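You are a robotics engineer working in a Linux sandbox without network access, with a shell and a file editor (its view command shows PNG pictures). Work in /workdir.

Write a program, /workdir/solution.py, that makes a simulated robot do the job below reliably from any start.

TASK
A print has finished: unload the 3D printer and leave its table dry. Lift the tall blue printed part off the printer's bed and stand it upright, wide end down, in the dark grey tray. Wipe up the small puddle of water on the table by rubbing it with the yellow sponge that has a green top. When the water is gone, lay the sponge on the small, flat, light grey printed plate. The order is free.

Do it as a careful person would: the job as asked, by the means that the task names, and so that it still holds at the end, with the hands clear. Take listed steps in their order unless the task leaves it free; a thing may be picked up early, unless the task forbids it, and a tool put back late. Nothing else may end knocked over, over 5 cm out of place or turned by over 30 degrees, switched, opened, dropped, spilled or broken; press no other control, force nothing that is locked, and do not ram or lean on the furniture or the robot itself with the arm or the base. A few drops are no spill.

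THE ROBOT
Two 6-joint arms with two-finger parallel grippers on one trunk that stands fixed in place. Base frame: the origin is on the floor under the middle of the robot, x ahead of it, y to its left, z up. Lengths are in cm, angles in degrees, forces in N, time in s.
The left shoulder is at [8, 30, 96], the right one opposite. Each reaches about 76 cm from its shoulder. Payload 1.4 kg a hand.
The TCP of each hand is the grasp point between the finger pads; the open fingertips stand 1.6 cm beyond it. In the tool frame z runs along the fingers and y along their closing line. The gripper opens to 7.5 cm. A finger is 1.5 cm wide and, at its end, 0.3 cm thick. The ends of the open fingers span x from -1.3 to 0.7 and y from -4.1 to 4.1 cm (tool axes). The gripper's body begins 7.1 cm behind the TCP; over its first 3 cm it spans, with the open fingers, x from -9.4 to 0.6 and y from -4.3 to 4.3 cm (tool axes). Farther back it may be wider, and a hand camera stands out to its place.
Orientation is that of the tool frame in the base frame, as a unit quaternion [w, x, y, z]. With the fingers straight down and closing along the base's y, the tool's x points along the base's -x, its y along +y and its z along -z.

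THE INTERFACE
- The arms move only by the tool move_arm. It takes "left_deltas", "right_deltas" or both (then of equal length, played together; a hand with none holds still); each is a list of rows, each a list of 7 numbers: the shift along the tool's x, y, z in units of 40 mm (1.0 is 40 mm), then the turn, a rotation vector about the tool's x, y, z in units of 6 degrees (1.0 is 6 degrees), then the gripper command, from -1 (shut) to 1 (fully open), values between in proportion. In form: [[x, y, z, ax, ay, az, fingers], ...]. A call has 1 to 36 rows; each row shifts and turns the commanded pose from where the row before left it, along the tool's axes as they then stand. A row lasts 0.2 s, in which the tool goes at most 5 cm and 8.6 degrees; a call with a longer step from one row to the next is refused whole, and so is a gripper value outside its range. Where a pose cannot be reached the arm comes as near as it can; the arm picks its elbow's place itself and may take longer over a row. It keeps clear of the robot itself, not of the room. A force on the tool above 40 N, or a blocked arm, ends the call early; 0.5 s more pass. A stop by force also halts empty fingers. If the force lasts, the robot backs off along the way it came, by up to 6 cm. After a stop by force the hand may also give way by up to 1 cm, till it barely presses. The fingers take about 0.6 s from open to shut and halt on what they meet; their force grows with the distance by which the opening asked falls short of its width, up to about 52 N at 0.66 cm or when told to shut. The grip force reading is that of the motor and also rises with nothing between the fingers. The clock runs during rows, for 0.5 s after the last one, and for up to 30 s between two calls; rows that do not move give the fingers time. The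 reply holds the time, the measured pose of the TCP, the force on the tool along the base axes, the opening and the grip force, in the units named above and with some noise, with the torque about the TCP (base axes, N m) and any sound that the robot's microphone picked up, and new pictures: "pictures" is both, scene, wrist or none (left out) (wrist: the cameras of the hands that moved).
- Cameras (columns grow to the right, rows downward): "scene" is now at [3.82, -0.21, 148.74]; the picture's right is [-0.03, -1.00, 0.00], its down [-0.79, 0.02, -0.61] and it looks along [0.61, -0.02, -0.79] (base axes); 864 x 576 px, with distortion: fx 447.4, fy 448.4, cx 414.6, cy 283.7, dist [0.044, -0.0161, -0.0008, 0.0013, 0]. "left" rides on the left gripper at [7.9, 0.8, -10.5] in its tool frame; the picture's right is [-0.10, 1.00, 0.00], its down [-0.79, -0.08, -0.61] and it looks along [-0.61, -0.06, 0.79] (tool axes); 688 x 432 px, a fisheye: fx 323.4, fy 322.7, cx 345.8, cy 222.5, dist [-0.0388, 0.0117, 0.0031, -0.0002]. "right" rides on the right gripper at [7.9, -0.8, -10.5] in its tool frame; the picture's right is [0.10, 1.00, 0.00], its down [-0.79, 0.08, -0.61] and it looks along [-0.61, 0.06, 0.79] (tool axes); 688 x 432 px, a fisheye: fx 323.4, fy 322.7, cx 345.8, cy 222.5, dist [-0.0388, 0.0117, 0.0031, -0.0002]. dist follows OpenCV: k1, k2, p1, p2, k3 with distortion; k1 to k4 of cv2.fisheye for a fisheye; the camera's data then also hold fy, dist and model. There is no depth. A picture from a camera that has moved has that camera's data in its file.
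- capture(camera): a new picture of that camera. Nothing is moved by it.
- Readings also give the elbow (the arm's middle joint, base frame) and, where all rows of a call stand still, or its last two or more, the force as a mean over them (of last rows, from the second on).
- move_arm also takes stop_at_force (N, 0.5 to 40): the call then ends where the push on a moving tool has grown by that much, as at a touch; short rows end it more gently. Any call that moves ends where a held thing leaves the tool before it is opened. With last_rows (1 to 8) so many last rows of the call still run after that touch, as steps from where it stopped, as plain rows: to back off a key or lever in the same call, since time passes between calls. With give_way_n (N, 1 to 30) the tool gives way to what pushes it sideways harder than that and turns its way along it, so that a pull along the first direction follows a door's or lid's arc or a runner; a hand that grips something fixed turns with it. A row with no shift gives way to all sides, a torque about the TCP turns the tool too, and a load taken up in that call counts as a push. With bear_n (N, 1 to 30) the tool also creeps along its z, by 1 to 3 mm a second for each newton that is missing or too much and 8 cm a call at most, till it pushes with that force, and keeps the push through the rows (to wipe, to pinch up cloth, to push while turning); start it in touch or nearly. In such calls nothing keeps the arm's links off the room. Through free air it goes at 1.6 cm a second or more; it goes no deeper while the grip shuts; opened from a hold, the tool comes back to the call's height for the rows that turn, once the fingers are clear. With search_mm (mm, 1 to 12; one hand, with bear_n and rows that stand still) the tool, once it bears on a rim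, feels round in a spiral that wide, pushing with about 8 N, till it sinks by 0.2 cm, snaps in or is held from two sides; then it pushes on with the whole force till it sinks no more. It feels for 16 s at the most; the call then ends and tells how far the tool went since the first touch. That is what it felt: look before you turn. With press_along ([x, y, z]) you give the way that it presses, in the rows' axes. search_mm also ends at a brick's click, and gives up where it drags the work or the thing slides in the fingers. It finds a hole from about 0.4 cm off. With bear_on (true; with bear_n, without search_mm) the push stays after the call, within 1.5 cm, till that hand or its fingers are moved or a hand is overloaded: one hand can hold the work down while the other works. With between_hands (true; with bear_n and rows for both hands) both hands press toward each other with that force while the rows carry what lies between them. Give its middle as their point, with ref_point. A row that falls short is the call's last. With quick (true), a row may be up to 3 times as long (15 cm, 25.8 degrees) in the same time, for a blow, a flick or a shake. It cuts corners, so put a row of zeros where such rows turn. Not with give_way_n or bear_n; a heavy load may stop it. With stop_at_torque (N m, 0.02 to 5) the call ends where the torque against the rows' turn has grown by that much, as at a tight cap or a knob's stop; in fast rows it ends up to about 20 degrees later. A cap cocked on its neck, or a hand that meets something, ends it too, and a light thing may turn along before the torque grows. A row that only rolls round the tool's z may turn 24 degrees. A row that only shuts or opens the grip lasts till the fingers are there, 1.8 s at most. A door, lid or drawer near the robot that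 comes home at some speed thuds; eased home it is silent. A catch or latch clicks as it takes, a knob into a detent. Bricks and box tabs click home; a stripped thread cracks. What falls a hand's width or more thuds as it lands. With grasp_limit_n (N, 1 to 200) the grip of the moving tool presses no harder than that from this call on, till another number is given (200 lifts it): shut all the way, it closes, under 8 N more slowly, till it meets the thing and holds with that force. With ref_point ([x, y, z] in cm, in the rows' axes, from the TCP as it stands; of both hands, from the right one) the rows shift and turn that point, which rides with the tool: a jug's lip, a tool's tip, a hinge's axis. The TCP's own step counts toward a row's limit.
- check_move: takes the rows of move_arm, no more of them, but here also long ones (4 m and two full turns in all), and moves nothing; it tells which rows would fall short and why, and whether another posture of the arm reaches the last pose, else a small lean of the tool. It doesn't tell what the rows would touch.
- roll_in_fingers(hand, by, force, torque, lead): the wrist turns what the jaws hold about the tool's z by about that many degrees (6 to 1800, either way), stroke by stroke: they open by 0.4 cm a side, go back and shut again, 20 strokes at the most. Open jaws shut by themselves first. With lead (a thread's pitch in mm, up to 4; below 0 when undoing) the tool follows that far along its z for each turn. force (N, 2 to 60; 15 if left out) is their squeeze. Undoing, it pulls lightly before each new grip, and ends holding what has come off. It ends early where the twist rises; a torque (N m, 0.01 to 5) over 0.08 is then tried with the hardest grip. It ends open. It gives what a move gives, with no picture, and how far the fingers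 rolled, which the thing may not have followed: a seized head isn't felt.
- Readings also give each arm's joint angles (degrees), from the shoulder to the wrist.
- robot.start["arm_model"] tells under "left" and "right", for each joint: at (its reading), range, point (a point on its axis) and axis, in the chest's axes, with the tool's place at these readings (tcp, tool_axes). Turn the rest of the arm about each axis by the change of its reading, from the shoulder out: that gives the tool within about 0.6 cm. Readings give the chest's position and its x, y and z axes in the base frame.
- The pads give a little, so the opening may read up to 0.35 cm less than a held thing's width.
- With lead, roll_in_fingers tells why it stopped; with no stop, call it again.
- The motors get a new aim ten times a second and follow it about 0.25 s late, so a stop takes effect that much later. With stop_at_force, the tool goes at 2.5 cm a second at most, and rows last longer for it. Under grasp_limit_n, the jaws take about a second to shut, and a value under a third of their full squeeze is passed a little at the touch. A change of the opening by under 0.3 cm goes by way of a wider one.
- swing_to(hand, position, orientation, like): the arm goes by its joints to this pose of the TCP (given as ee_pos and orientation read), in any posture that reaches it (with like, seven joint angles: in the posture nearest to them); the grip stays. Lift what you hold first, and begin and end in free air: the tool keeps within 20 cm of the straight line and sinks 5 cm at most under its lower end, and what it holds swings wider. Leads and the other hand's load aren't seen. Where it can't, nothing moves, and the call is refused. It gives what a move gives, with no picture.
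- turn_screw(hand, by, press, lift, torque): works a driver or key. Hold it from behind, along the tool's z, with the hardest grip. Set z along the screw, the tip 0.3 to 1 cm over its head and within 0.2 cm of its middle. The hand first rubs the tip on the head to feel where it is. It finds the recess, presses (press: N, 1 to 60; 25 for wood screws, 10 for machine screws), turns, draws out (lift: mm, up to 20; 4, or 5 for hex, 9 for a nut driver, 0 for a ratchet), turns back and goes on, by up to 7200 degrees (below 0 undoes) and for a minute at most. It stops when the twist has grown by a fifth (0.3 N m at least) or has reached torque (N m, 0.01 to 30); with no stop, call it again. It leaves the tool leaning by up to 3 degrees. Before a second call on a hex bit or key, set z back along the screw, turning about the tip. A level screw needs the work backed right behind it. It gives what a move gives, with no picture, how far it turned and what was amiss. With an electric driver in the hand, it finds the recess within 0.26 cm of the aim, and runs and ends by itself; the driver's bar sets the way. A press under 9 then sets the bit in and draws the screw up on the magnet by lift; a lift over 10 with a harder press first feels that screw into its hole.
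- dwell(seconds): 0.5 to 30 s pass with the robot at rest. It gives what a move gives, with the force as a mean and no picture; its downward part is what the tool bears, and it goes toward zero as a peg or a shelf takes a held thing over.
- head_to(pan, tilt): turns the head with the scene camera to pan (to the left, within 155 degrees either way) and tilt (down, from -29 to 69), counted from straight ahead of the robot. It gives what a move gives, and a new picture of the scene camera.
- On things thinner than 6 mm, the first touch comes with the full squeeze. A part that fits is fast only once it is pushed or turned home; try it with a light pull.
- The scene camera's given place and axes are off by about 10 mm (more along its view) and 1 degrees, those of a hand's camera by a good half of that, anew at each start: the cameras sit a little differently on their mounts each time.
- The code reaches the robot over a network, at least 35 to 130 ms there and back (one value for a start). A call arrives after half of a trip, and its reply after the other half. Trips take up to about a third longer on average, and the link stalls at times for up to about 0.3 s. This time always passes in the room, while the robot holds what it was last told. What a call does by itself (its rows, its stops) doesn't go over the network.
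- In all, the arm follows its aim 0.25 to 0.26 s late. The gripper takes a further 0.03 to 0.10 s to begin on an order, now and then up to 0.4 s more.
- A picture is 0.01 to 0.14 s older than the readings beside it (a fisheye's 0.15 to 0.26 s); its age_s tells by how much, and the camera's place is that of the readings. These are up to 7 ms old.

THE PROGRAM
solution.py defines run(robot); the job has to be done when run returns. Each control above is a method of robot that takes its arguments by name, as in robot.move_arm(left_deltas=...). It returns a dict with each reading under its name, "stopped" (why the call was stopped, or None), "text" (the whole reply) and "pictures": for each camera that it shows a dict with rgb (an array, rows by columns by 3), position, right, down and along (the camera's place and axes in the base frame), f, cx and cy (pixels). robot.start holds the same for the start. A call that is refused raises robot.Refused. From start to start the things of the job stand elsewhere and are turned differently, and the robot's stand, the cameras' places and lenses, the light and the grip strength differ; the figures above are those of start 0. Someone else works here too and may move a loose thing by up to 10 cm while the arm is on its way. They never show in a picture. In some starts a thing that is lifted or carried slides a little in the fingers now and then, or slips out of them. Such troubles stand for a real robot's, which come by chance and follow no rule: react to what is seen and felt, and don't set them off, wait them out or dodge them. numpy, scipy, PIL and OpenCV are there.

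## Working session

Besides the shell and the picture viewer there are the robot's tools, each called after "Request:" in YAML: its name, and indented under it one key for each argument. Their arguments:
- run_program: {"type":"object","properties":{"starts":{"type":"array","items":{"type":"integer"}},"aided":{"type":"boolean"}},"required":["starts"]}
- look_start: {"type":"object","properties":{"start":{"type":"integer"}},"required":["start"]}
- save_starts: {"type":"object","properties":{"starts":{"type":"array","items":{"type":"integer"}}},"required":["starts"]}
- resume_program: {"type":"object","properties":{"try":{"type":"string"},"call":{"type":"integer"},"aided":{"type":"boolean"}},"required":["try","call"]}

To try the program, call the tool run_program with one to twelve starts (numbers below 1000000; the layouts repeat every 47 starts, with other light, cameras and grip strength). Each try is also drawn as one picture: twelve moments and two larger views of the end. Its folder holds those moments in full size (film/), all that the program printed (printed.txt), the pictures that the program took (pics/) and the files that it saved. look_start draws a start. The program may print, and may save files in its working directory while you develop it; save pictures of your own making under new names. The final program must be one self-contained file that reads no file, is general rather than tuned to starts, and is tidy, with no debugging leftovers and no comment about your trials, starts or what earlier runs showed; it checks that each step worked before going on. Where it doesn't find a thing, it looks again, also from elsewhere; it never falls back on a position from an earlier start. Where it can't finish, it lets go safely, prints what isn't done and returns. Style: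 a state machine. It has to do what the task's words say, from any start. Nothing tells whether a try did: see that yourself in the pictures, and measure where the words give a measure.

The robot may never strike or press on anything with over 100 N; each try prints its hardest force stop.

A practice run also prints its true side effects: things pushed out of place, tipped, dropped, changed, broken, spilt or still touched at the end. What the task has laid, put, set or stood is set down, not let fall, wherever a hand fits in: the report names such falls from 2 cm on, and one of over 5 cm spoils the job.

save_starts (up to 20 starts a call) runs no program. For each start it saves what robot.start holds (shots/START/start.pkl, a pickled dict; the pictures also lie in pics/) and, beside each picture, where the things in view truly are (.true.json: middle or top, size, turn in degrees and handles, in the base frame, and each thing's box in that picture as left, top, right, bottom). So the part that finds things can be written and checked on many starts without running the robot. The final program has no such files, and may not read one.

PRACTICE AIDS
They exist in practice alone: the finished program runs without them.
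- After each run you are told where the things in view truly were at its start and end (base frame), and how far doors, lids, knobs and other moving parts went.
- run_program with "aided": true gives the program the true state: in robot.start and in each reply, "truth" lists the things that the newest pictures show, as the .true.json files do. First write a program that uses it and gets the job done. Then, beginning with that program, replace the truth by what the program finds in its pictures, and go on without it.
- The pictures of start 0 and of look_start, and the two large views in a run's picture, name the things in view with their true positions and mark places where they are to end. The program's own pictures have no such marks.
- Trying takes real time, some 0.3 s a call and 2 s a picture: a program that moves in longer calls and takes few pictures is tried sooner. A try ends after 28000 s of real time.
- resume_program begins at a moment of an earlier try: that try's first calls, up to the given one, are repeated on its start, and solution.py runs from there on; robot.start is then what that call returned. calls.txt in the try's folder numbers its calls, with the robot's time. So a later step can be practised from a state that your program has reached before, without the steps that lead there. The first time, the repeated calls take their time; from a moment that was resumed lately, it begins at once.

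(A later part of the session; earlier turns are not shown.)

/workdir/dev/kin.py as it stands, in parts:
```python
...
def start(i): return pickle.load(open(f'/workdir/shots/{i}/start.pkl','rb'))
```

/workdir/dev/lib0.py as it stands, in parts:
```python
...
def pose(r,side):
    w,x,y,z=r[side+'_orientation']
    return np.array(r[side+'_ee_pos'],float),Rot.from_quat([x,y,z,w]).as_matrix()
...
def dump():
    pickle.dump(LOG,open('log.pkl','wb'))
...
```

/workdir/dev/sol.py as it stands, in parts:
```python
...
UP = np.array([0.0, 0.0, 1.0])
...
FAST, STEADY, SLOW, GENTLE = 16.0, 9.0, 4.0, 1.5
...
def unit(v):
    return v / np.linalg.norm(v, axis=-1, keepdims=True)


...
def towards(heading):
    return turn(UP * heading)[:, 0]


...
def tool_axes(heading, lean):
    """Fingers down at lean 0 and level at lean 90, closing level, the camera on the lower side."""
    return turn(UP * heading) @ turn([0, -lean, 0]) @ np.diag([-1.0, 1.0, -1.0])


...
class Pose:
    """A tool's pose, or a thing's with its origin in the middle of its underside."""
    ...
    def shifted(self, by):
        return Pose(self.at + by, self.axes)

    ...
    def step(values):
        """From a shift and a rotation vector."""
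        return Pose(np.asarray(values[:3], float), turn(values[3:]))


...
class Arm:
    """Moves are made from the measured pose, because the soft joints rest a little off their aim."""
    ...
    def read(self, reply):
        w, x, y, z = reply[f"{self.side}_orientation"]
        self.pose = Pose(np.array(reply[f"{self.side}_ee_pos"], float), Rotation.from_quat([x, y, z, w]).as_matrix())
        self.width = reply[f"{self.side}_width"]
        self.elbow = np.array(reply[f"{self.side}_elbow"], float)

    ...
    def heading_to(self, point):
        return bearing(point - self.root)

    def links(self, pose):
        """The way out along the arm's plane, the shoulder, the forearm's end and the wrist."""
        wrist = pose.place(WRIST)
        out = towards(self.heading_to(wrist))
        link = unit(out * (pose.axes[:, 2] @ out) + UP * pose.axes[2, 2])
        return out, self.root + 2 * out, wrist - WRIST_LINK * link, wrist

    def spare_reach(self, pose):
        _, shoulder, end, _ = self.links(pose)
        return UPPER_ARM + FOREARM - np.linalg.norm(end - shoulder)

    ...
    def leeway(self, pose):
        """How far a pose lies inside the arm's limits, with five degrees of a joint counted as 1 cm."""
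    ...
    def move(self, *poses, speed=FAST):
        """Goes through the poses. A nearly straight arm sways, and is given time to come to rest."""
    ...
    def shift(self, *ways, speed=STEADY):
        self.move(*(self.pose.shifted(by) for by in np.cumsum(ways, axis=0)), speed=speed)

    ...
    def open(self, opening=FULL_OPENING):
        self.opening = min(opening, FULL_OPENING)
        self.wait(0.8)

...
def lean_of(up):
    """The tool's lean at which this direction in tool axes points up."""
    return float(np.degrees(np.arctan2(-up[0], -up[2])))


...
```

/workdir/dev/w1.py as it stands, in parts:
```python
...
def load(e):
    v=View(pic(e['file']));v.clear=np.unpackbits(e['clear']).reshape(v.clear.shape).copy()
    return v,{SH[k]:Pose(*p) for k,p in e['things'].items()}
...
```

View /workdir/runs/038_start703206/film.png

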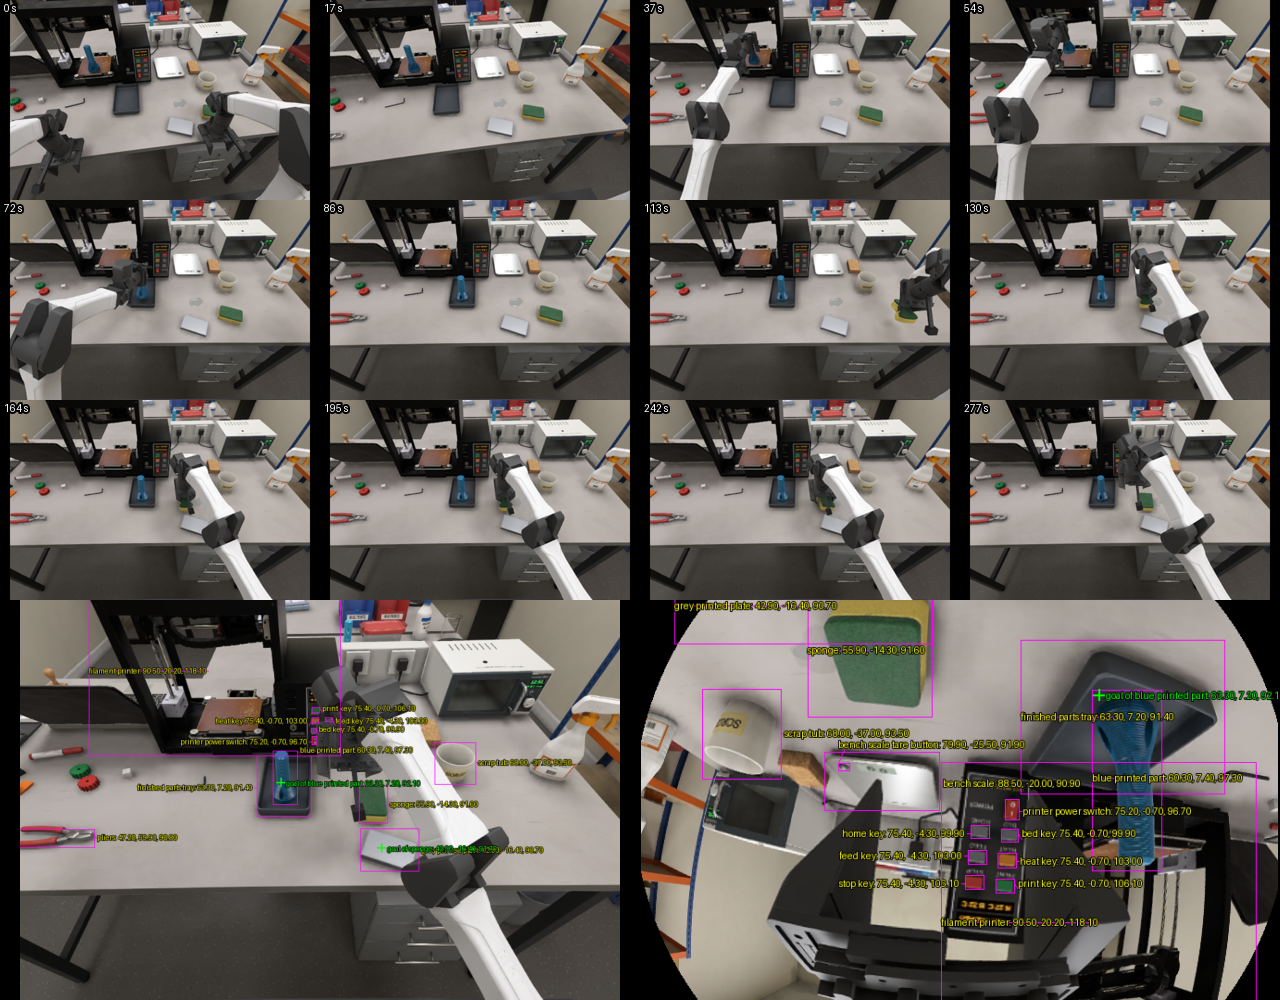

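```bash
cd /workdir && sed -n 62,84p runs/038_start703206/calls.txt | tr '\n' ';'; cat dev/sol.py > solution.py; cat >> solution.py <<'EOF'


def run(robot):
    s = robot.start
    a = Arm(robot, "right"); a.opening = 0
    def show(r):
        a.read(r)
        print(r["time"], "at", a.pose.at, "hd %.0f lean %.1f spare %.1f leeway %.1f" % (a.heading, lean_of(a.pose.axes[2]), a.spare_reach(a.pose), a.leeway(a.pose)), "F", r["right_wrist_force"], "T", r["right_wrist_torque"], "J", r["right_joint angles"], "w", r["right_width"], (r.get("stopped") or "")[:60])
    show(s)
    print(s["text"][:900])
    show(robot.dwell(seconds=1))
    for way in (UP * 2, UP * 2, -2 * towards(a.heading), -2 * towards(a.heading), UP * 2):
        st = way @ a.pose.axes / 4 / 4
        show(robot.move_arm(right_deltas=[[*map(float, st), 0, 0, 0, -1]] * 4))
EOF
```

```text
62 98.2 s move_arm;63 99.0 s move_arm;64 99.9 s move_arm;65 100.7 s move_arm;66 101.9 s move_arm;67 106.6 s move_arm;68 108.0 s move_arm;69 108.8 s move_arm;70 110.0 s move_arm;71 113.0 s move_arm;72 113.8 s move_arm;73 114.9 s head_to;74 118.3 s move_arm;75 120.1 s move_arm;76 121.0 s move_arm;77 121.9 s move_arm;78 123.7 s move_arm;79 125.4 s move_arm;80 126.4 s move_arm;81 128.2 s move_arm;82 130.0 s move_arm;83 130.9 s move_arm;84 132.7 s move_arm;
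```

Request:
resume_program:
  try: "038_start703206"
  call: 81

```text
start 703206: the program ran to its end; ended at 136 s after 6 calls; force stops 5, the hardest at 40 N; side effects: sponge is still touched; sponge doesn't lie flat; sponge was laid on the spill, not wiped over it; picture: runs/039_start703206/film.png
truly, at the start (base frame, cm): blue printed part middle [81.0, 23.9, 105.8], turned -90.0 degrees; finished parts tray middle [63.3, 7.2, 91.4], turned -2.0 degrees; sponge middle [47.7, -33.2, 91.6]; grey printed plate middle [42.9, -16.4, 90.7], turned 68.0 degrees; hex key middle [65.0, 34.0, 90.2], turned -78.0 degrees; pliers middle [47.2, 59.9, 90.8], turned -90.0 degrees; scrap tub middle [68.0, -37.0, 93.5], turned -90.0 degrees; printed test cube middle [68.5, 51.0, 91.0], turned 21.0 degrees
truly, at the end (base frame, cm): blue printed part middle [60.3, 7.4, 97.3], turned -107.0 degrees; finished parts tray middle [63.3, 7.2, 91.4], turned -2.0 degrees; sponge middle [53.1, -13.7, 96.8]; grey printed plate middle [42.9, -16.4, 90.7], turned 68.0 degrees; home key middle [75.4, -4.3, 99.9], slid to -0.0 (shut 0.0, open 0.3); feed key middle [75.4, -4.3, 103.0], slid to -0.0 (shut 0.0, open 0.3); stop key middle [75.4, -4.3, 106.1], slid to -0.0 (shut 0.0, open 0.3); printer power switch middle [75.2, -0.7, 96.7], turned to 14.0 degrees (shut -14.0, open 14.0); bed key middle [75.4, -0.7, 99.9], slid to -0.0 (shut 0.0, open 0.3); heat key middle [75.4, -0.7, 103.0], slid to -0.0 (shut 0.0, open 0.3); print key middle [75.4, -0.7, 106.1], slid to -0.0 (shut 0.0, open 0.3); scrap tub middle [68.0, -37.0, 93.5], turned -90.0 degrees; pliers middle [47.2, 59.9, 90.8], turned -90.0 degrees; bench scale tare button middle [79.9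, -25.5, 91.9], slid to -0.0 (shut 0.0, open 0.2); bench scale middle [88.5, -20.0, 90.9], turned -90.0 degrees; sanding block middle [85.0, -35.5, 91.5], turned -6.0 degrees
truly, parts that move: print bed slides from 0 (shut) to 170 (open) mm: 170 at the start, 170 to 170 on the way, 170 at the end; head cable chain slides from 0 (shut) to 55 (open) mm: 0 at the start, 0 to 0 on the way, 0 at the end; print key slides from 0 (shut) to 3 (open) mm: -0 at the start, -0 to -0 on the way, -0 at the end; heat key slides from 0 (shut) to 3 (open) mm: -0 at the start, -0 to -0 on the way, -0 at the end; bed key slides from 0 (shut) to 3 (open) mm: -0 at the start, -0 to -0 on the way, -0 at the end; printer gantry slides from 0 (shut) to 168 (open) mm: 0 at the start, 0 to 0.1 on the way, 0.1 at the end; printer power switch turns from -14 (shut) to 14 (open) degrees: 14 at the start, 14 to 14 on the way, 14 at the end; bed cable chain slides from 0 (shut) to 85 (open) mm: 85 at the start, 85 to 85 on the way, 85 at the end
128.2 at [ 57.   -13.03  96.45] hd -4 lean 28.0 spare 0.3 leeway 0.3 F [10.5, 4.7, 1.9] T [-0.08, 0.08, 0.0] J [21.0, 56.4, 0.0, 25.6, 73.3, 104.0, 21.6] w 3.67 
time: 128.2
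left_ee_pos: [21.0, 56.04, 103.32]
left_orientation: [0.16, -0.487, 0.854, 0.089]
left_wrist_force: [0.3, 0.3, 0.2]
left_mean force: [0.03, 0.01, -0.26]
left_wrist_torque: [-0.01, -0.02, 0.0]
left_width: 7.48
left_gripper_force: 0.1
left_joint angles: [-60.2, -2.6, 0.0, 95.0, 66.5, 89.5, -0.7]
left_elbow: [6.41, 30.71, 122.4]
right_ee_pos: [57.0, -13.03, 96.45]
right_orientation: [0.241, 0.031, 0.969, -0.034]
right_wrist_force: [10.5, 4.7, 1.9]
right_mean force: [10.48, 4.16, 2.07]
right_wrist_torque: [-0.08, 0.08, 0.0]
right_width: 3.67
right_gripper_force: 7.5
right_joint angles: [21.0, 56.4, 0.0, 25.6, 73.3, 104.0, 21.6]
right_elbow: [28.4, -21.4, 110.59]
left joints allow a turn about the tool's z of: [120.0, -120.0]
chest position: [0.01, -0.0, 95.99]
chest axes: [[1.0, 0.0, 0.0], [0.0, 1.0, 0.0], [0.0, 0.0, 1.0]]
head pan, tilt: [-0.1, 46.9]
stops so far: 3, the hardest
129.8 at [ 57.   -13.04  96.46] hd -4 lean 28.0 spare 0.3 leeway 0.3 F [10.2, 4.6, 1.3] T [-0.05, 0.07, -0.03] J [21.0, 56.4, 0.0, 25.7, 73.3, 104.0, 21.6] w 3.67 
131.0 at [ 56.8  -13.14  94.6 ] hd -4 lean 25.8 spare 0.3 leeway 0.3 F [-3.6, -1.1, -6.6] T [0.01, -0.05, 0.0] J [21.0, 57.6, 0.0, 27.3, 72.8, 104.0, 21.6] w 3.69 stopped in row 2 (right hand): the force on the tool passed 
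132.2 at [ 56.76 -13.02  94.81] hd -4 lean 26.1 spare 0.3 leeway 0.3 F [-3.0, -1.8, -3.2] T [0.01, -0.05, 0.02] J [21.1, 57.8, 0.0, 26.4, 73.3, 104.0, 21.6] w 3.67 stopped in row 4 (right hand): the force on the tool passed 
133.6 at [ 54.75 -12.96  95.75] hd -4 lean 26.5 spare 1.8 leeway 1.8 F [12.8, 4.5, 2.9] T [-0.01, 0.08, 0.07] J [21.9, 47.1, 0.0, 44.3, 65.6, 104.1, 22.3] w 3.67 
135.0 at [ 53.08 -12.64  96.21] hd -4 lean 27.8 spare 3.3 leeway 3.3 F [8.5, 3.7, 3.2] T [-0.02, 0.08, 0.03] J [23.0, 40.3, 0.0, 55.4, 60.3, 104.5, 23.4] w 3.67 
136.3 at [ 52.83 -12.75  98.86] hd -4 lean 28.5 spare 2.6 leeway 2.6 F [-10.6, -4.4, -5.1] T [0.03, -0.05, -0.05] J [23.0, 39.8, 0.0, 50.2, 65.0, 104.4, 23.5] w 3.67
```

```bash
cd /workdir/dev && cat > s1.py <<'EOF'
import glob,pickle,numpy as np,collections,sys
from sol import *
rows=[]
for d in sorted(glob.glob('/workdir/runs/0[23]*/log.pkl')):
    try: L=pickle.load(open(d,'rb'))
    except Exception: continue
    prev=L[0][1]
    for st,r in L[1:]:
        for side in ('left','right'):
            if side+'_deltas' in r['kw']:
                a=Arm(type('R',(),{'start':r}),side);b=Arm(type('R',(),{'start':prev}),side)
                p=b.pose;lo=9
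                for row in r['kw'][side+'_deltas']:
                    p=p@Pose.step(np.r_[np.array(row[:3])*4,np.array(row[3:6])*6]);lo=min(lo,a.spare_reach(p))
                rows.append((d.split('/')[3],st,side,a.spare_reach(a.pose),lo,r[side+'_joint angles'][3],np.linalg.norm(r[side+'_wrist_force']),bool(r['stopped'])))
        prev=r
pickle.dump(rows,open('s1.pkl','wb'))
print(len({r[0] for r in rows}),'runs')
by=collections.defaultdict(dict)
for r in rows:
    k=(r[2],r[1]);o=by[k].get(r[0],(9,9));by[k][r[0]]=(min(o[0],r[3]),min(o[1],r[4]))
for k,v in sorted(by.items()):
    m=np.array(list(v.values()))
    if m.min()<1.0: print(k,len(v),'measured',np.sort(m[:,0])[:8].round(1),'asked',np.sort(m[:,1])[:10].round(1))
for lo,hi in ((-9,0.15),(0.15,0.3),(0.3,0.5),(0.5,0.8),(0.8,1.2),(1.2,2),(2,4),(4,30)):
    s=[r for r in rows if lo<=r[3]<hi]
    if s: print(lo,hi,len(s),'elbow %.0f-%.0f'%(min(r[5] for r in s),max(r[5] for r in s)),'F p50 %.0f p95 %.0f max %.0f'%tuple(np.percentile([r[6] for r in s],[50,95,100])),'stops',sum(r[7] for r in s))
EOF
python3 s1.py; python3 - <<'EOF'
import pickle
s=pickle.load(open('/workdir/shots/0/start.pkl','rb'))
print([(j['range']) for j in s['arm_model']['right']['joints']] if isinstance(s['arm_model']['right'],dict) and 'joints' in s['arm_model']['right'] else str(s['arm_model']['right'])[:600])
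EOF
```

```text
46 runs
('left', 'GRASP_PART') 35 measured [0.5 0.6 0.6 0.6 0.6 0.6 0.7 0.7] asked [0.5 0.6 0.6 0.7 0.7 0.7 0.7 0.7 0.7 0.7]
('left', 'LIFT_PART') 35 measured [0.5 0.5 0.5 0.6 0.6 0.6 0.6 0.6] asked [0.5 0.5 0.5 0.6 0.6 0.6 0.6 0.6 0.6 0.7]
('left', 'PREPARE') 46 measured [0.9 0.9 0.9 1.1 1.2 2.7 2.9 2.9] asked [0.9 0.9 0.9 1.  1.  2.7 2.8 2.9 2.9 2.9]
('left', 'REGRIP_PART') 6 measured [0.5 0.7 2.2 2.3 2.3 9. ] asked [0.5 0.7 2.2 2.3 2.3 9. ]
('right', 'CHECK_WATER') 34 measured [-0.1 -0.   0.   0.7  0.8  0.9  1.1  1.4] asked [-0.9 -0.2 -0.1  0.2  0.9  0.9  1.1  1.3  1.3  1.4]
('right', 'LAY_SPONGE') 34 measured [-0.   0.9  1.   1.   1.1  1.2  1.2  1.2] asked [-21.3   0.9   1.    1.    1.2   1.2   1.2   1.2   1.2   1.3]
('right', 'SURVEY') 35 measured [-0.   1.6  1.7  1.7  1.8  2.2  2.3  2.4] asked [-1.3  1.3  1.6  1.7  1.7  2.2  2.3  2.3  2.6  2.6]
('right', 'WIPE') 34 measured [-0.   0.   0.3  0.4  0.4  0.5  0.5  0.7] asked [-2.4 -2.1  0.4  0.4  0.4  0.4  0.5  0.5  0.7  1. ]
-9 0.15 40 elbow 15-23 F p50 4 p95 6 max 7 stops 0
0.15 0.3 2 elbow 23-23 F p50 7 p95 8 max 8 stops 0
0.3 0.5 10 elbow 28-30 F p50 10 p95 13 max 13 stops 0
0.5 0.8 148 elbow 30-35 F p50 5 p95 13 max 18 stops 0
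0.8 1.2 87 elbow 35-39 F p50 8 p95 14 max 18 stops 0
1.2 2 159 elbow 39-46 F p50 9 p95 16 max 18 stops 0
2 4 633 elbow 46-59 F p50 7 p95 14 max 17 stops 0
4 30 3824 elbow 59-143 F p50 4 p95 9 max 20 stops 0
{'at': [-36.22, 1.39, 0.0, 90.77, 87.69, 89.66, -35.85], 'range': [[-148.0, 173.0], [-88.0, 118.0], [0.0, 0.0], [2.0, 175.0], [-88.0, 88.0], [2.0, 178.0], [-118.0, 118.0]], 'point': [[6.0, -30.0, -4.09], [7.61, -31.18, 0.0], [7.61, -31.18, 0.0], [8.13, -31.56, 26.39], [28.07, -46.16, 31.46], [31.27, -48.51, 24.07], [28.1, -46.16, 20.53]], 'axis': [[0.0, 0.0, 1.0], [0.5909, 0.8067, 0.0], [0.0, 0.0, 0.0], [0.5909, 0.8067, 0.0], [0.5909, 0.8067, 0.0], [-0.8067, 0.5909, -0.0026], [0.0056, 0.0033, -1.0]], 'slides': [False, False, False, False, False, False, False], 'tcp': [23.77, -46.09, 7.41], 'to
```

```bash
cd /workdir && cat dev/sol.py > solution.py; cat >> solution.py <<'EOF'


def run(robot):
    np.set_printoptions(precision=1, suppress=True)
    a = Arm(robot, "right"); a.opening = 0
    home = a.pose
    def clamp(pose, spare):
        _, shoulder, end, _ = a.links(pose)
        return pose.shifted(min(a.spare_reach(pose) - spare, 0.0) * unit(end - shoulder))
    far = Pose(np.array([58.0, -13.0, 100.0]), tool_axes(-4, 28))
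    print("far spare", a.spare_reach(far))
    for spare in (1.3, 1.0, 0.7, 0.5, 0.3, 0.0):
        out = []
        try:
            for name, f in (("fast", lambda: a.move(clamp(far, spare))), ("reach", lambda: a.move(clamp(far, spare), speed=SLOW)),
                            ("rise", lambda: a.move(clamp(a.pose.shifted(5 * UP), spare), speed=STEADY)),
                            ("sink", lambda: a.shift(-6 * UP, speed=SLOW)), ("out", lambda: a.move(clamp(far.shifted(-UP * 2), spare), speed=6)),
                            ("home", lambda: a.move(home))):
                f(); out.append(f"{name} {a.spare_reach(a.pose):.1f}")
        except StepFailed as e:
            out.append(f"STOP in {name} at {a.spare_reach(a.pose):.1f}")
            a.shift(-3 * towards(a.heading_to(a.pose.at)), speed=GENTLE); a.move(home)
        print(spare, out)
EOF
```

```text
(no output)
```

Request:
resume_program:
  try: "038_start703206"
  call: 73

```text
start 703206: the program ran to its end; ended at 212 s after 53 calls; force stops 2, the hardest at 40 N; side effects: sponge is still touched; sponge was laid on the spill, not wiped over it; picture: runs/040_start703206/film.png
truly, at the start (base frame, cm): blue printed part middle [81.0, 23.9, 105.8], turned -90.0 degrees; finished parts tray middle [63.3, 7.2, 91.4], turned -2.0 degrees; sponge middle [47.7, -33.2, 91.6]; grey printed plate middle [42.9, -16.4, 90.7], turned 68.0 degrees; hex key middle [65.0, 34.0, 90.2], turned -78.0 degrees; pliers middle [47.2, 59.9, 90.8], turned -90.0 degrees; scrap tub middle [68.0, -37.0, 93.5], turned -90.0 degrees; printed test cube middle [68.5, 51.0, 91.0], turned 21.0 degrees
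truly, at the end (base frame, cm): blue printed part middle [60.3, 7.4, 97.3], turned -107.0 degrees; finished parts tray middle [63.3, 7.2, 91.4], turned -2.0 degrees; sponge middle [43.7, -41.7, 100.1]; grey printed plate middle [42.9, -16.4, 90.7], turned 68.0 degrees; scrap tub middle [68.0, -37.0, 93.5], turned -90.0 degrees; pliers middle [47.2, 59.9, 90.8], turned -90.0 degrees; bed cleaner spray middle [67.0, -64.0, 101.2], turned 60.0 degrees; bed cleaner spray trigger middle [65.5, -66.7, 108.0], turned to -0.0 degrees (shut 0.0, open 20.0); bench scale tare button middle [79.9, -25.5, 91.9], slid to -0.0 (shut 0.0, open 0.2); sanding block middle [85.0, -35.5, 91.5], turned -6.0 degrees
truly, parts that move: print bed slides from 0 (shut) to 170 (open) mm: 170 at the start, 170 to 170 on the way, 170 at the end; head cable chain slides from 0 (shut) to 55 (open) mm: 0 at the start, 0 to 0 on the way, 0 at the end; print key slides from 0 (shut) to 3 (open) mm: -0 at the start, -0 to -0 on the way, -0 at the end; heat key slides from 0 (shut) to 3 (open) mm: -0 at the start, -0 to -0 on the way, -0 at the end; bed key slides from 0 (shut) to 3 (open) mm: -0 at the start, -0 to -0 on the way, -0 at the end; printer gantry slides from 0 (shut) to 168 (open) mm: 0 at the start, 0 to 0.1 on the way, 0.1 at the end; printer power switch turns from -14 (shut) to 14 (open) degrees: 14 at the start, 14 to 14 on the way, 14 at the end; bed cable chain slides from 0 (shut) to 85 (open) mm: 85 at the start, 85 to 85 on the way, 85 at the end
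far spare -1.8186188126509606
1.3 ['fast 1.3', 'reach 1.4', 'rise 1.2', 'sink 4.2', 'out 1.4', 'home 11.4']
1.0 ['fast 1.3', 'reach 1.0', 'rise 0.9', 'sink 4.0', 'out 1.1', 'home 11.4']
0.7 ['fast 0.8', 'reach 0.7', 'rise 0.7', 'sink 3.8', 'out 0.8', 'home 11.0']
0.5 ['fast 1.0', 'reach 0.4', 'rise 0.6', 'sink 3.7', 'out 0.6', 'home 11.0']
0.3 ['fast 0.7', 'reach 0.3', 'STOP in rise at 0.3']
0.0 ['fast 0.4', 'STOP in reach at 0.3']
```

```bash
cd /workdir/dev && grep -n "within_reach\|UPPER_ARM\|LEAST_SPARE\|0\.3)" p1_vision.py p2_robot.py p3_job.py | cut -c1-170; cat w18.py
```

```text
p1_vision.py:33:UPPER_ARM, FOREARM, WRIST_LINK = 26.4, 25.2, 7.4
p1_vision.py:34:LEAST_SPARE = 0.7                               # reach to spare, below which stretching gains nothing
p2_robot.py:44:        return UPPER_ARM + FOREARM - np.linalg.norm(end - shoulder)
p2_robot.py:46:    def within_reach(self, pose):
p2_robot.py:61:        droop = arccos((FOREARM ** 2 + span ** 2 - UPPER_ARM ** 2) / (2 * FOREARM * span))
p2_robot.py:64:        return min(UPPER_ARM + FOREARM - span, span - 14, (bend + 74) / 5, (101 - bend) / 5, (110 - roll) / 5)
p2_robot.py:89:        return next((p for p in poses if self.leeway(p) > 0.3), poses[-1])
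p2_robot.py:131:        pose = self.within_reach(pose)
p3_job.py:41:        return 20 * min(leeway, LEAST_SPARE) + 0.15 * min(leeway, 2.4) - 0.03 * lean - 0.4 * short ** 2
p3_job.py:67:                - 0.02 * max(twist, 0) - (0.07 if nearer else 0.3) * abs(along) - 1.2 * abs(across))
p3_job.py:110:                   arm.freedom(hand_pose(held, at, heading, lean), part) - 0.3)
p3_job.py:158:    return sorted((p for p in poses if arm.freedom(p, part) > 0.3), key=lambda p: -arm.freedom(p, part))
p3_job.py:486:                      *((FAST, 1.5) if distance > 10 else (SLOW, 0.3)))
"""wipe plans on first pictures of runs: coverage and time"""
from w1 import *
import time
E=[e for e in pickle.load(open('w1.pkl','rb')) if e['kind']=='run'][::2]
st=pickle.load(open('/workdir/shots/0/start.pkl','rb'));arm=Arm(FakeRobot(st),'right')
rows=[]
for e in E:
    if e['key'][:3] in('012','013','014'): continue
    v,th=load(e);w=TableMap(v,th).puddle()
    # without the sponge: fill its place with table colour
    m=grow(v.silhouette(SPONGE.pieces,th[SPONGE]),12);p=pic(e['file']);p['rgb']=cv2.inpaint(p['rgb'],m,5,cv2.INPAINT_TELEA);v=View(p);del th[SPONGE]
    T=TableMap(v,th);part=Pose.upright(th[TRAY].at)
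    ax=tool_axes(0,33);held=Pose(-np.array([0,0,2.6])@ax,ax.T)
    t=time.process_time();path=plan_wipe(arm,held,T,w,part);t=time.process_time()-t
    S=[p@held for p in path];dense=[Pose(a.at+(b.at-a.at)*k,a.axes) for a,b in zip(S,S[1:]) for k in np.linspace(0,1,12)]
    depth=np.max([np.min([4.5,3]-np.abs(s.local(w)[:,:2]),axis=1) for s in dense],axis=0)
    rows.append((depth.min(),e['key'],t,S,v,w,T))
rows.sort(key=lambda r:r[0]);print([(r[1][:-4],round(r[0],1),round(r[2],1)) for r in rows[:14]],max(r[2] for r in rows))
ims=[]
for d,k,t,S,v,w,T in rows[:10]:
    m=w.mean(0);P=grid((m[0]-16,m[0]+16,m[1]-16,m[1]+16),TABLE_Z,.1);im=np.ascontiguousarray(v.sample(v.rgb,P).astype('uint8')[::-1,::-1])
    px=lambda q:np.int32((m[:2]+16-q[...,:2])[...,::-1]*10)
    for i,s in enumerate(S): cv2.polylines(im,[px(s.place(SPONGE.edges()))],True,(255,0,0) if i==0 else (0,120,0),1)
    cv2.polylines(im,[px(np.array([s.at for s in S]))],False,(0,0,255),1);cv2.putText(im,k[:-4],(2,14),0,.5,(255,0,0),1);ims.append(im[:320,:320])
Image.fromarray(np.vstack([np.hstack(ims[i:i+5]) for i in (0,5)])).save('z.jpg',quality=88)
```

```bash
cd /workdir/dev && ls && cat build.sh && cat ed.py && cat p1_vision.py | sed -n 1,90p
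```

```text
a1.py
a2.py
a3.py
a4.py
build.sh
cam.py
chk.py
e1.py
e2.py
e3.py
e4.py
e5.py
ed.py
final_v1.py
final_v2.py
h1.py
h2.py
harness.py
inject1.py
inject2.py
inject3.py
inject4.py
inject5.py
inject6.py
kin.py
lg.py
lib0.py
m0.jpg
m1.jpg
m2.jpg
m3.jpg
mont.py
ov.py
p1.bak
p1_vision.py
p2.bak
p2_robot.py
p3.bak
p3_job.py
reach.py
s1.pkl
s1.py
sol.py
summ.py
t1.py
t10.py
t11.py
t12.py
t13.py
t14.py
t15.py
t16.py
t17.py
t18.py
t19.py
t2.py
t20.py
t21.py
t22.py
t23.py
t24.py
t25.py
t26.py
t27.py
t28.py
t29.py
t3.py
t30.py
t31.py
t4.py
t5.py
t6.py
t7.py
t8.py
t9.py
v1
w1.pkl
w1.py
w10.py
w11.py
w12.py
w13.py
w14.py
w15.pkl
w15.py
w16.py
w17.py
w18.py
w19.py
w2.py
w3.py
w4.py
w5.py
w6.py
w7.py
w8.py
w9.py
z.jpg
z.py
z1.jpg
#!/bin/bash
cd /workdir/dev
cat p1_vision.py p2_robot.py p3_job.py > sol.py
if [ "$1" = final ]; then cp sol.py ../solution.py; else cat sol.py harness.py > ../solution.py; fi
python3 -c "import sol" && wc -l ../solution.py
V,R,J='/workdir/dev/p1_vision.py','/workdir/dev/p2_robot.py','/workdir/dev/p3_job.py'
def sub(path,old,new):
    s=open(path).read();assert s.count(old)==1,(path,old,s.count(old));open(path,'w').write(s.replace(old,new))
def between(path,a,b,new):
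    s=open(path).read();i=s.index(a);j=s.index(b,i);open(path,'w').write(s[:i]+new+s[j:])
"""Unload the 3D printer and wipe its table dry.

The left hand stands the blue part in the tray. The right hand wipes up the water with the sponge
and lays the sponge on the grey plate. The head camera finds the things, the hand cameras measure
them from close by, and a state machine chooses each next step from what is seen and felt.
Lengths are in cm and angles in degrees, in the base frame unless said otherwise.
"""
from collections import Counter
from dataclasses import dataclass
from enum import Enum, auto
from itertools import product

import cv2
import numpy as np
from scipy.optimize import least_squares
from scipy.spatial.distance import cdist
from scipy.spatial.transform import Rotation

UP = np.array([0.0, 0.0, 1.0])

# The workplace
TABLE_Z = 90.0
TABLE_TINT = np.array([1.0, 0.94, 0.87])
BED_Z = TABLE_Z + 8.9
WORK_AREA = (24.0, 88.0, -68.0, 58.0)           # x from, x to, y from, y to
FREE_TABLE_END = 79.0                           # x beyond which machines stand
CELL = 0.25                                     # grid of the views from above
TRAY_FLOOR = 0.4
STEM_RADIUS = 1.55
PART_MIDDLE = 5.3                               # height of the middle of the part's outline

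# The robot; points are in tool axes
UPPER_ARM, FOREARM, WRIST_LINK = 26.4, 25.2, 7.4
LEAST_SPARE = 0.7                               # reach to spare, below which stretching gains nothing
NEARLY_STRAIGHT = 2.0                           # and below which the arm sways
WRIST = np.array([-4.4, 0.0, -16.6])
FINGERTIP = np.array([0.7, 3.9, 1.6])           # of the open hand
HAND_CAMERA = np.array([[7.9, 0.0, -11.0], [8.1, 0.0, -12.5]])
HAND_CAMERA_RADIUS = 1.9                        # of the balls round those points that cover the camera
FULL_OPENING = 7.5
ROW_TIME, ROW_SHIFT, ROW_TURN, ROWS_PER_CALL = 0.2, 4.0, 6.0, 36

# Where to look from: the head's pan and tilt, then x, y and heading of the raised left hand
HEAD_ANGLES = ((0, 47), (-22, 52), (22, 42), (0, 62))
LOOKOUTS = ((32, 0, -45), (26, 20, -20), (40, 30, 0))

# The job; speeds are in cm/s, forces in N and areas in cm2
FAST, STEADY, SLOW, GENTLE = 16.0, 9.0, 4.0, 1.5
HOVER, SINK_STEP = 6.0, 0.6                     # a load is set down from this height, in such steps
TRAVEL_Z, LOOKOUT_Z = TABLE_Z + 13.0, TABLE_Z + 24.0
PART_GRIP_HEIGHT, PART_FETCH_HEIGHT = 11.2, 7.8
PART_LOOSE_HEIGHT = 12.8                        # gripped higher than this, the part is held by too little of it
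PART_GRIP_LEAN = (72, 104)
GRIP_DEPTH = (-0.7, 1.15)                       # how far beyond the TCP the stem's axis may lie
PART_LIFT, DRAW_OUT = 4.0, 14.0                 # the part's way out of the printer
CREEP = 0.8                                     # how far the soft arm gives way outward as its load touches down
SPONGE_GRIP_HEIGHT = 2.2
SPONGE_HOLD_WIDTH = 2.8                         # a narrower grip has the sponge only by its edge or on its side
PART_GRIP_FORCE, PINCH_FORCE, SPONGE_GRIP_FORCE = 200, 15, 12
PUDDLE_AREA, DROP_AREA = 9.0, 2.0               # least wet areas, before and after wiping
WET_CONTRAST, SPECK_CONTRAST = 0.035, 0.025     # how much darker than the table these are, and smaller specks
WIPE_RADIUS = 8.0                               # how far from the puddle's middle drops are looked for
WIPE_OVERLAP = 2.8                              # how far the sponge's outline has to pass the water's edge
WIPE_MARGIN = (-1.0, 1.3)                       # least and most that this outline keeps from things
FARTHEST_MOVE = 14.0                            # how far a loose thing may lie from where it was last seen
ATTEMPTS, SETBACKS = 6, 20                      # tries at one step, and failed steps in all


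class StepFailed(Exception):
    """A step did not have the result that it should have."""


# ---------------------------------------------------------------- geometry

def unit(v):
    return v / np.linalg.norm(v, axis=-1, keepdims=True)


def turn(rotvec):
    return Rotation.from_rotvec(np.asarray(rotvec, float), degrees=True).as_matrix()


def rotvec(matrix):
    return Rotation.from_matrix(matrix).as_rotvec(degrees=True)


def arccos(cosine):
    return float(np.degrees(np.arccos(np.clip(cosine, -1, 1))))
```

```bash
cd /workdir/dev && cat -n p2_robot.py
```

```text
     1	
     2	
     3	# ---------------------------------------------------------------- the robot
     4	
     5	class Arm:
     6	    """Moves are made from the measured pose, because the soft joints rest a little off their aim."""
     7	
     8	    def __init__(self, robot, side):
     9	        self.robot, self.side = robot, side
    10	        self.outward = 1 if side == "left" else -1
    11	        self.root = np.array([6.0, 30.0 * self.outward, 96.0])
    12	        self.opening = FULL_OPENING
    13	        self.camera_correction = NO_STEP
    14	        self.height_error = 0.0     # how much too high the readings are, as found at the last grip
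    15	        self.lean_error = 0.0       # and how much too level
    16	        self.read(robot.start)
    17	
    18	    def read(self, reply):
    19	        w, x, y, z = reply[f"{self.side}_orientation"]
    20	        self.pose = Pose(np.array(reply[f"{self.side}_ee_pos"], float), Rotation.from_quat([x, y, z, w]).as_matrix())
    21	        self.width = reply[f"{self.side}_width"]
    22	        self.elbow = np.array(reply[f"{self.side}_elbow"], float)
    23	
    24	    @property
    25	    def heading(self):
    26	        return bearing(self.pose.axes[:, 1]) - 90
    27	
    28	    @property
    29	    def holding(self):
    30	        return self.opening == 0 and self.width > 1.2
    31	
    32	    def heading_to(self, point):
    33	        return bearing(point - self.root)
    34	
    35	    def links(self, pose):
    36	        """The way out along the arm's plane, the shoulder, the forearm's end and the wrist."""
    37	        wrist = pose.place(WRIST)
    38	        out = towards(self.heading_to(wrist))
    39	        link = unit(out * (pose.axes[:, 2] @ out) + UP * pose.axes[2, 2])
    40	        return out, self.root + 2 * out, wrist - WRIST_LINK * link, wrist
    41	
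    42	    def spare_reach(self, pose):
    43	        _, shoulder, end, _ = self.links(pose)
    44	        return UPPER_ARM + FOREARM - np.linalg.norm(end - shoulder)
    45	
    46	    def within_reach(self, pose):
    47	        _, shoulder, end, _ = self.links(pose)
    48	        return pose.shifted(min(self.spare_reach(pose), 0.0) * unit(end - shoulder))
    49	
    50	    def raised(self, rise):
    51	        """The tool's pose after a turn at the shoulder alone, which asks for no more reach."""
    52	        out, shoulder, _, _ = self.links(self.pose)
    53	        pitch = turn(np.cross(out, UP) * np.degrees(rise / flat_distance(self.pose.at, shoulder)))
    54	        return Pose(shoulder + pitch @ (self.pose.at - shoulder), pitch @ self.pose.axes)
    55	
    56	    def leeway(self, pose):
    57	        """How far a pose lies inside the arm's limits, with five degrees of a joint counted as 1 cm."""
    58	        out, shoulder, end, wrist = self.links(pose)
    59	        span = np.linalg.norm(end - shoulder)
    60	        rise, link_rise = (bearing([v @ out, v[2]]) for v in (end - shoulder, wrist - end))
    61	        droop = arccos((FOREARM ** 2 + span ** 2 - UPPER_ARM ** 2) / (2 * FOREARM * span))
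    62	        bend = wrap(rise - droop - link_rise)
    63	        roll = arccos(pose.axes[:, 0] @ np.cross(np.cross(UP, out), unit(wrist - end)))
    64	        return min(UPPER_ARM + FOREARM - span, span - 14, (bend + 74) / 5, (101 - bend) / 5, (110 - roll) / 5)
    65	
    66	    def hand_balls(self, pose):
    67	        """Balls that cover the hand from the wrist to the roots of the fingers."""
    68	        _, _, end, wrist = self.links(pose)
    69	        palm = pose.place([[-4.4, y, -10.0] for y in (-4.5, 0.0, 4.5)])
    70	        middles = [*palm, (palm[1] + wrist) / 2, wrist, (wrist + end) / 2, end]
    71	        return [(middle, 5.0) for middle in middles] + [(middle, 3.0) for middle in pose.place(HAND_CAMERA)]
    72	
    73	    def balls(self):
    74	        _, shoulder, end, _ = self.links(self.pose)
    75	        middles = [*np.linspace(end, self.elbow, 9), *np.linspace(self.elbow, shoulder, 9)]
    76	        return self.hand_balls(self.pose) + [(middle, 5.0) for middle in middles]
    77	
    78	    def freedom(self, pose, part):
    79	        """The leeway at a pose, or the hand's distance from the tall part where that is less."""
    80	        if not part:
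    81	            return self.leeway(pose)
    82	        stem = part.place(np.linspace(0, PART.size[2], 8)[:, None] * UP)
    83	        gaps = [np.linalg.norm(stem - middle, axis=1).min() - radius for middle, radius in self.hand_balls(pose)]
    84	        return min(self.leeway(pose), min(gaps) - STEM_RADIUS)
    85	
    86	    def stand_off(self, pose, way):
    87	        """The pose shifted by the whole way, or by as much of it as is in reach."""
    88	        poses = [pose.shifted(share * way) for share in (1.0, 0.85, 0.7, 0.55)]
    89	        return next((p for p in poses if self.leeway(p) > 0.3), poses[-1])
    90	
    91	    def fingers(self):
    92	        """The two fingers as convex pieces in tool axes."""
    93	        return [np.array([[x, side * (self.width / 2 + y), z]
    94	                          for back, thickness, z in ((-1.3, 0.35, 1.6), (-9.4, 2.7, -7.0))
    95	                          for x in (back, 0.7) for y in (0, thickness)]) for side in (-1, 1)]
    96	
    97	    def play(self, steps, **options):
    98	        grip = 2 * self.opening / FULL_OPENING - 1
    99	        rows = [[*map(float, step[:3] / ROW_SHIFT), *map(float, step[3:] / ROW_TURN), grip] for step in steps]
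   100	        for first in range(0, len(rows), ROWS_PER_CALL):
   101	            reply = self.robot.move_arm(**{f"{self.side}_deltas": rows[first:first + ROWS_PER_CALL]}, **options)
   102	            self.read(reply)
   103	            if reply["stopped"]:
   104	                raise StepFailed(f"the {self.side} arm stopped: {reply['stopped']}")
   105	        return reply
   106	
   107	    def wait(self, seconds, **options):
   108	        return self.play(np.zeros((round(seconds / ROW_TIME), 6)), **options)
   109	
   110	    def move(self, *poses, speed=FAST):
   111	        """Goes through the poses. A nearly straight arm sways, and is given time to come to rest."""
   112	        steps = []
   113	        for here, there in zip((self.pose, *poses), poses):
   114	            shift, spin = there.at - here.at, rotvec(here.axes.T @ there.axes)
   115	            count = int(max(np.linalg.norm(shift), np.linalg.norm(spin) / 2.2) / (speed * ROW_TIME)) + 1
   116	            steps += [np.r_[shift @ here.axes @ turn(spin * k / count), spin] / count for k in range(count)]
   117	        self.play(steps)
   118	        if self.spare_reach(self.pose) < NEARLY_STRAIGHT:
   119	            self.wait(1.2)
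   120	
   121	    def shift(self, *ways, speed=STEADY):
   122	        self.move(*(self.pose.shifted(by) for by in np.cumsum(ways, axis=0)), speed=speed)
   123	
   124	    def error(self, pose):
   125	        """How far the tool is from a pose, with six degrees counted as 1 cm."""
   126	        return max(np.linalg.norm(pose.at - self.pose.at), np.linalg.norm(rotvec(pose.axes.T @ self.pose.axes)) / 6)
   127	
   128	    def reach(self, pose, speed=STEADY, tolerance=0.35):
   129	        """Moves to a pose and takes out what the joints' sag leaves."""
   130	        self.move(pose, speed=speed)
   131	        pose = self.within_reach(pose)
   132	        for _ in range(3):
   133	            if self.error(pose) < tolerance:
   134	                break
   135	            self.move(pose, speed=min(speed, SLOW))
   136	        if self.error(pose) > tolerance + 1.5:
   137	            raise StepFailed(f"the {self.side} hand did not get to its place")
   138	
   139	    def rise_to(self, z):
   140	        if self.pose.at[2] < z - 1:
   141	            self.shift(UP * (z - self.pose.at[2]))
   142	
   143	    def go_aside(self, x, y, heading, lean):
   144	        """To a place at travelling height on the arm's own side."""
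   145	        place = Pose(np.array([x, y * self.outward, TRAVEL_Z]), tool_axes(heading * self.outward, lean))
   146	        if np.linalg.norm(place.at - self.pose.at) > 4:
   147	            self.rise_to(TRAVEL_Z - 1)
   148	            self.move(place)
   149	
   150	    def withdraw(self):
   151	        """Draws the open fingers back from a thing; a level hand rises first, to lift its camera."""
   152	        ahead = towards(self.heading)
   153	        if self.pose.axes[2, 2] < -0.6:
   154	            self.shift(-7 * self.pose.axes[:, 2])
   155	        else:
   156	            rise = 3 * UP if self.pose.at[2] < BED_Z + 7 else 0 * UP
   157	            self.shift(rise - 3 * ahead, rise - 8 * ahead)
   158	            self.go_aside(34, 33, 0, 40)
   159	
   160	    def touch_down(self, goal):
   161	        """Sinks in short steps till the hand stays behind them; returns how far above the goal that is.
   162	
   163	        A longer first step takes up the joints' friction, which would feel like a touch.
   164	        """
   165	        self.reach(goal.shifted(HOVER * UP), SLOW, 0.6)
   166	        self.shift(-HOVER / 2 * UP, speed=SLOW)
   167	        heights = [self.pose.at[2]]
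   168	        while self.holding and len(heights) < 20 and heights[-1] > goal.at[2] - 3.0:
   169	            self.shift(-SINK_STEP * UP, speed=SLOW)
   170	            heights.append(self.pose.at[2])
   171	            lags = [steps * SINK_STEP - (heights[-1 - steps] - heights[-1]) for steps in range(min(len(heights), 5))]
   172	            if max(lags) > (0.75 if heights[-1] < goal.at[2] + 1.2 else 1.3):
   173	                return heights[-1] - goal.at[2]
   174	        raise StepFailed(f"the {self.side} hand did not feel its load touch down")
   175	
   176	    def shut(self, force):
   177	        self.opening = 0
   178	        self.wait(1.6, grasp_limit_n=force)
   179	
   180	    def open(self, opening=FULL_OPENING):
   181	        self.opening = min(opening, FULL_OPENING)
   182	        self.wait(0.8)
   183	
   184	    def let_go(self):
   185	        """Opens by stages, so that the thing settles between the fingers."""
   186	        self.open(self.width + 1.0)
   187	        self.open()
   188	
   189	    def look(self):
   190	        view = View(self.wait(ROW_TIME, pictures="wrist")["pictures"][self.side], self.camera_correction)
   191	        view.hide(view.silhouette([np.vstack(self.fingers())] if self.holding else self.fingers(), self.pose), 5)
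   192	        return view
   193	
   194	    def look_from(self, x, y, heading):
   195	        """A picture of the table from the raised hand, which then goes back."""
   196	        start = self.pose
   197	        self.move(Pose(np.array([x, y, LOOKOUT_Z]), tool_axes(heading, 35)))
   198	        view = self.look()
   199	        self.move(start)
   200	        return view
   201	
   202	    def calibrate(self):
   203	        """Finds the hand camera's true place from the fingertips, seen against the light table."""
   204	        lightness = -np.inf
   205	        for count, (x, y) in enumerate(((30, 30), (29, 40), (33, 22), (36, 36), (30, 48))):
   206	            self.go_aside(x, y, 0, 12)
   207	            view = self.look()
   208	            lightness = np.maximum(lightness, view.lightness)
   209	            correction = camera_correction(view, self.pose, lightness) if count else None
   210	            if correction:
   211	                self.camera_correction = correction
   212	                return
   213	
   214	
   215	class Head:
   216	    """The head camera. Its given pose is corrected by things that a hand has measured as well."""
   217	
   218	    def __init__(self, robot, arms):
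   219	        self.robot, self.arms = robot, arms
   220	        self.sightings = {}
   221	        self.correction = NO_STEP
   222	
   223	    def look(self, angles=HEAD_ANGLES[0]):
   224	        reply = self.robot.head_to(pan=angles[0], tilt=angles[1])
   225	        return View(reply["pictures"]["scene"], self.correction)
   226	
   227	    def hide_arms(self, view):
   228	        for arm in self.arms:
   229	            view.hide_balls(arm.balls())
   230	            view.hide(view.silhouette(arm.fingers(), arm.pose), 6)
   231	
   232	    def learn(self, shape, view, seen, measured):
   233	        """Turns and shifts the camera so that what it has seen lies where the hand has measured it."""
   234	        seen, measured = seen.place(shape.middle), measured.place(shape.middle)
   235	        self.sightings[shape] = unit(view.pose.local(seen)), view.given.local(measured)
   236	
   237	        def misfit(x):
   238	            gaps = [np.cross(ray, Pose.step(x).local(point)) / 0.4 for ray, point in self.sightings.values()]
   239	            return np.r_[np.ravel(gaps), x / [0.8, 0.8, 1.2, 0.8, 0.8, 0.8]]
   240	
   241	        self.correction = Pose.step(least_squares(misfit, np.zeros(6)).x)
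   242	        view.pose = view.given @ self.correction
```

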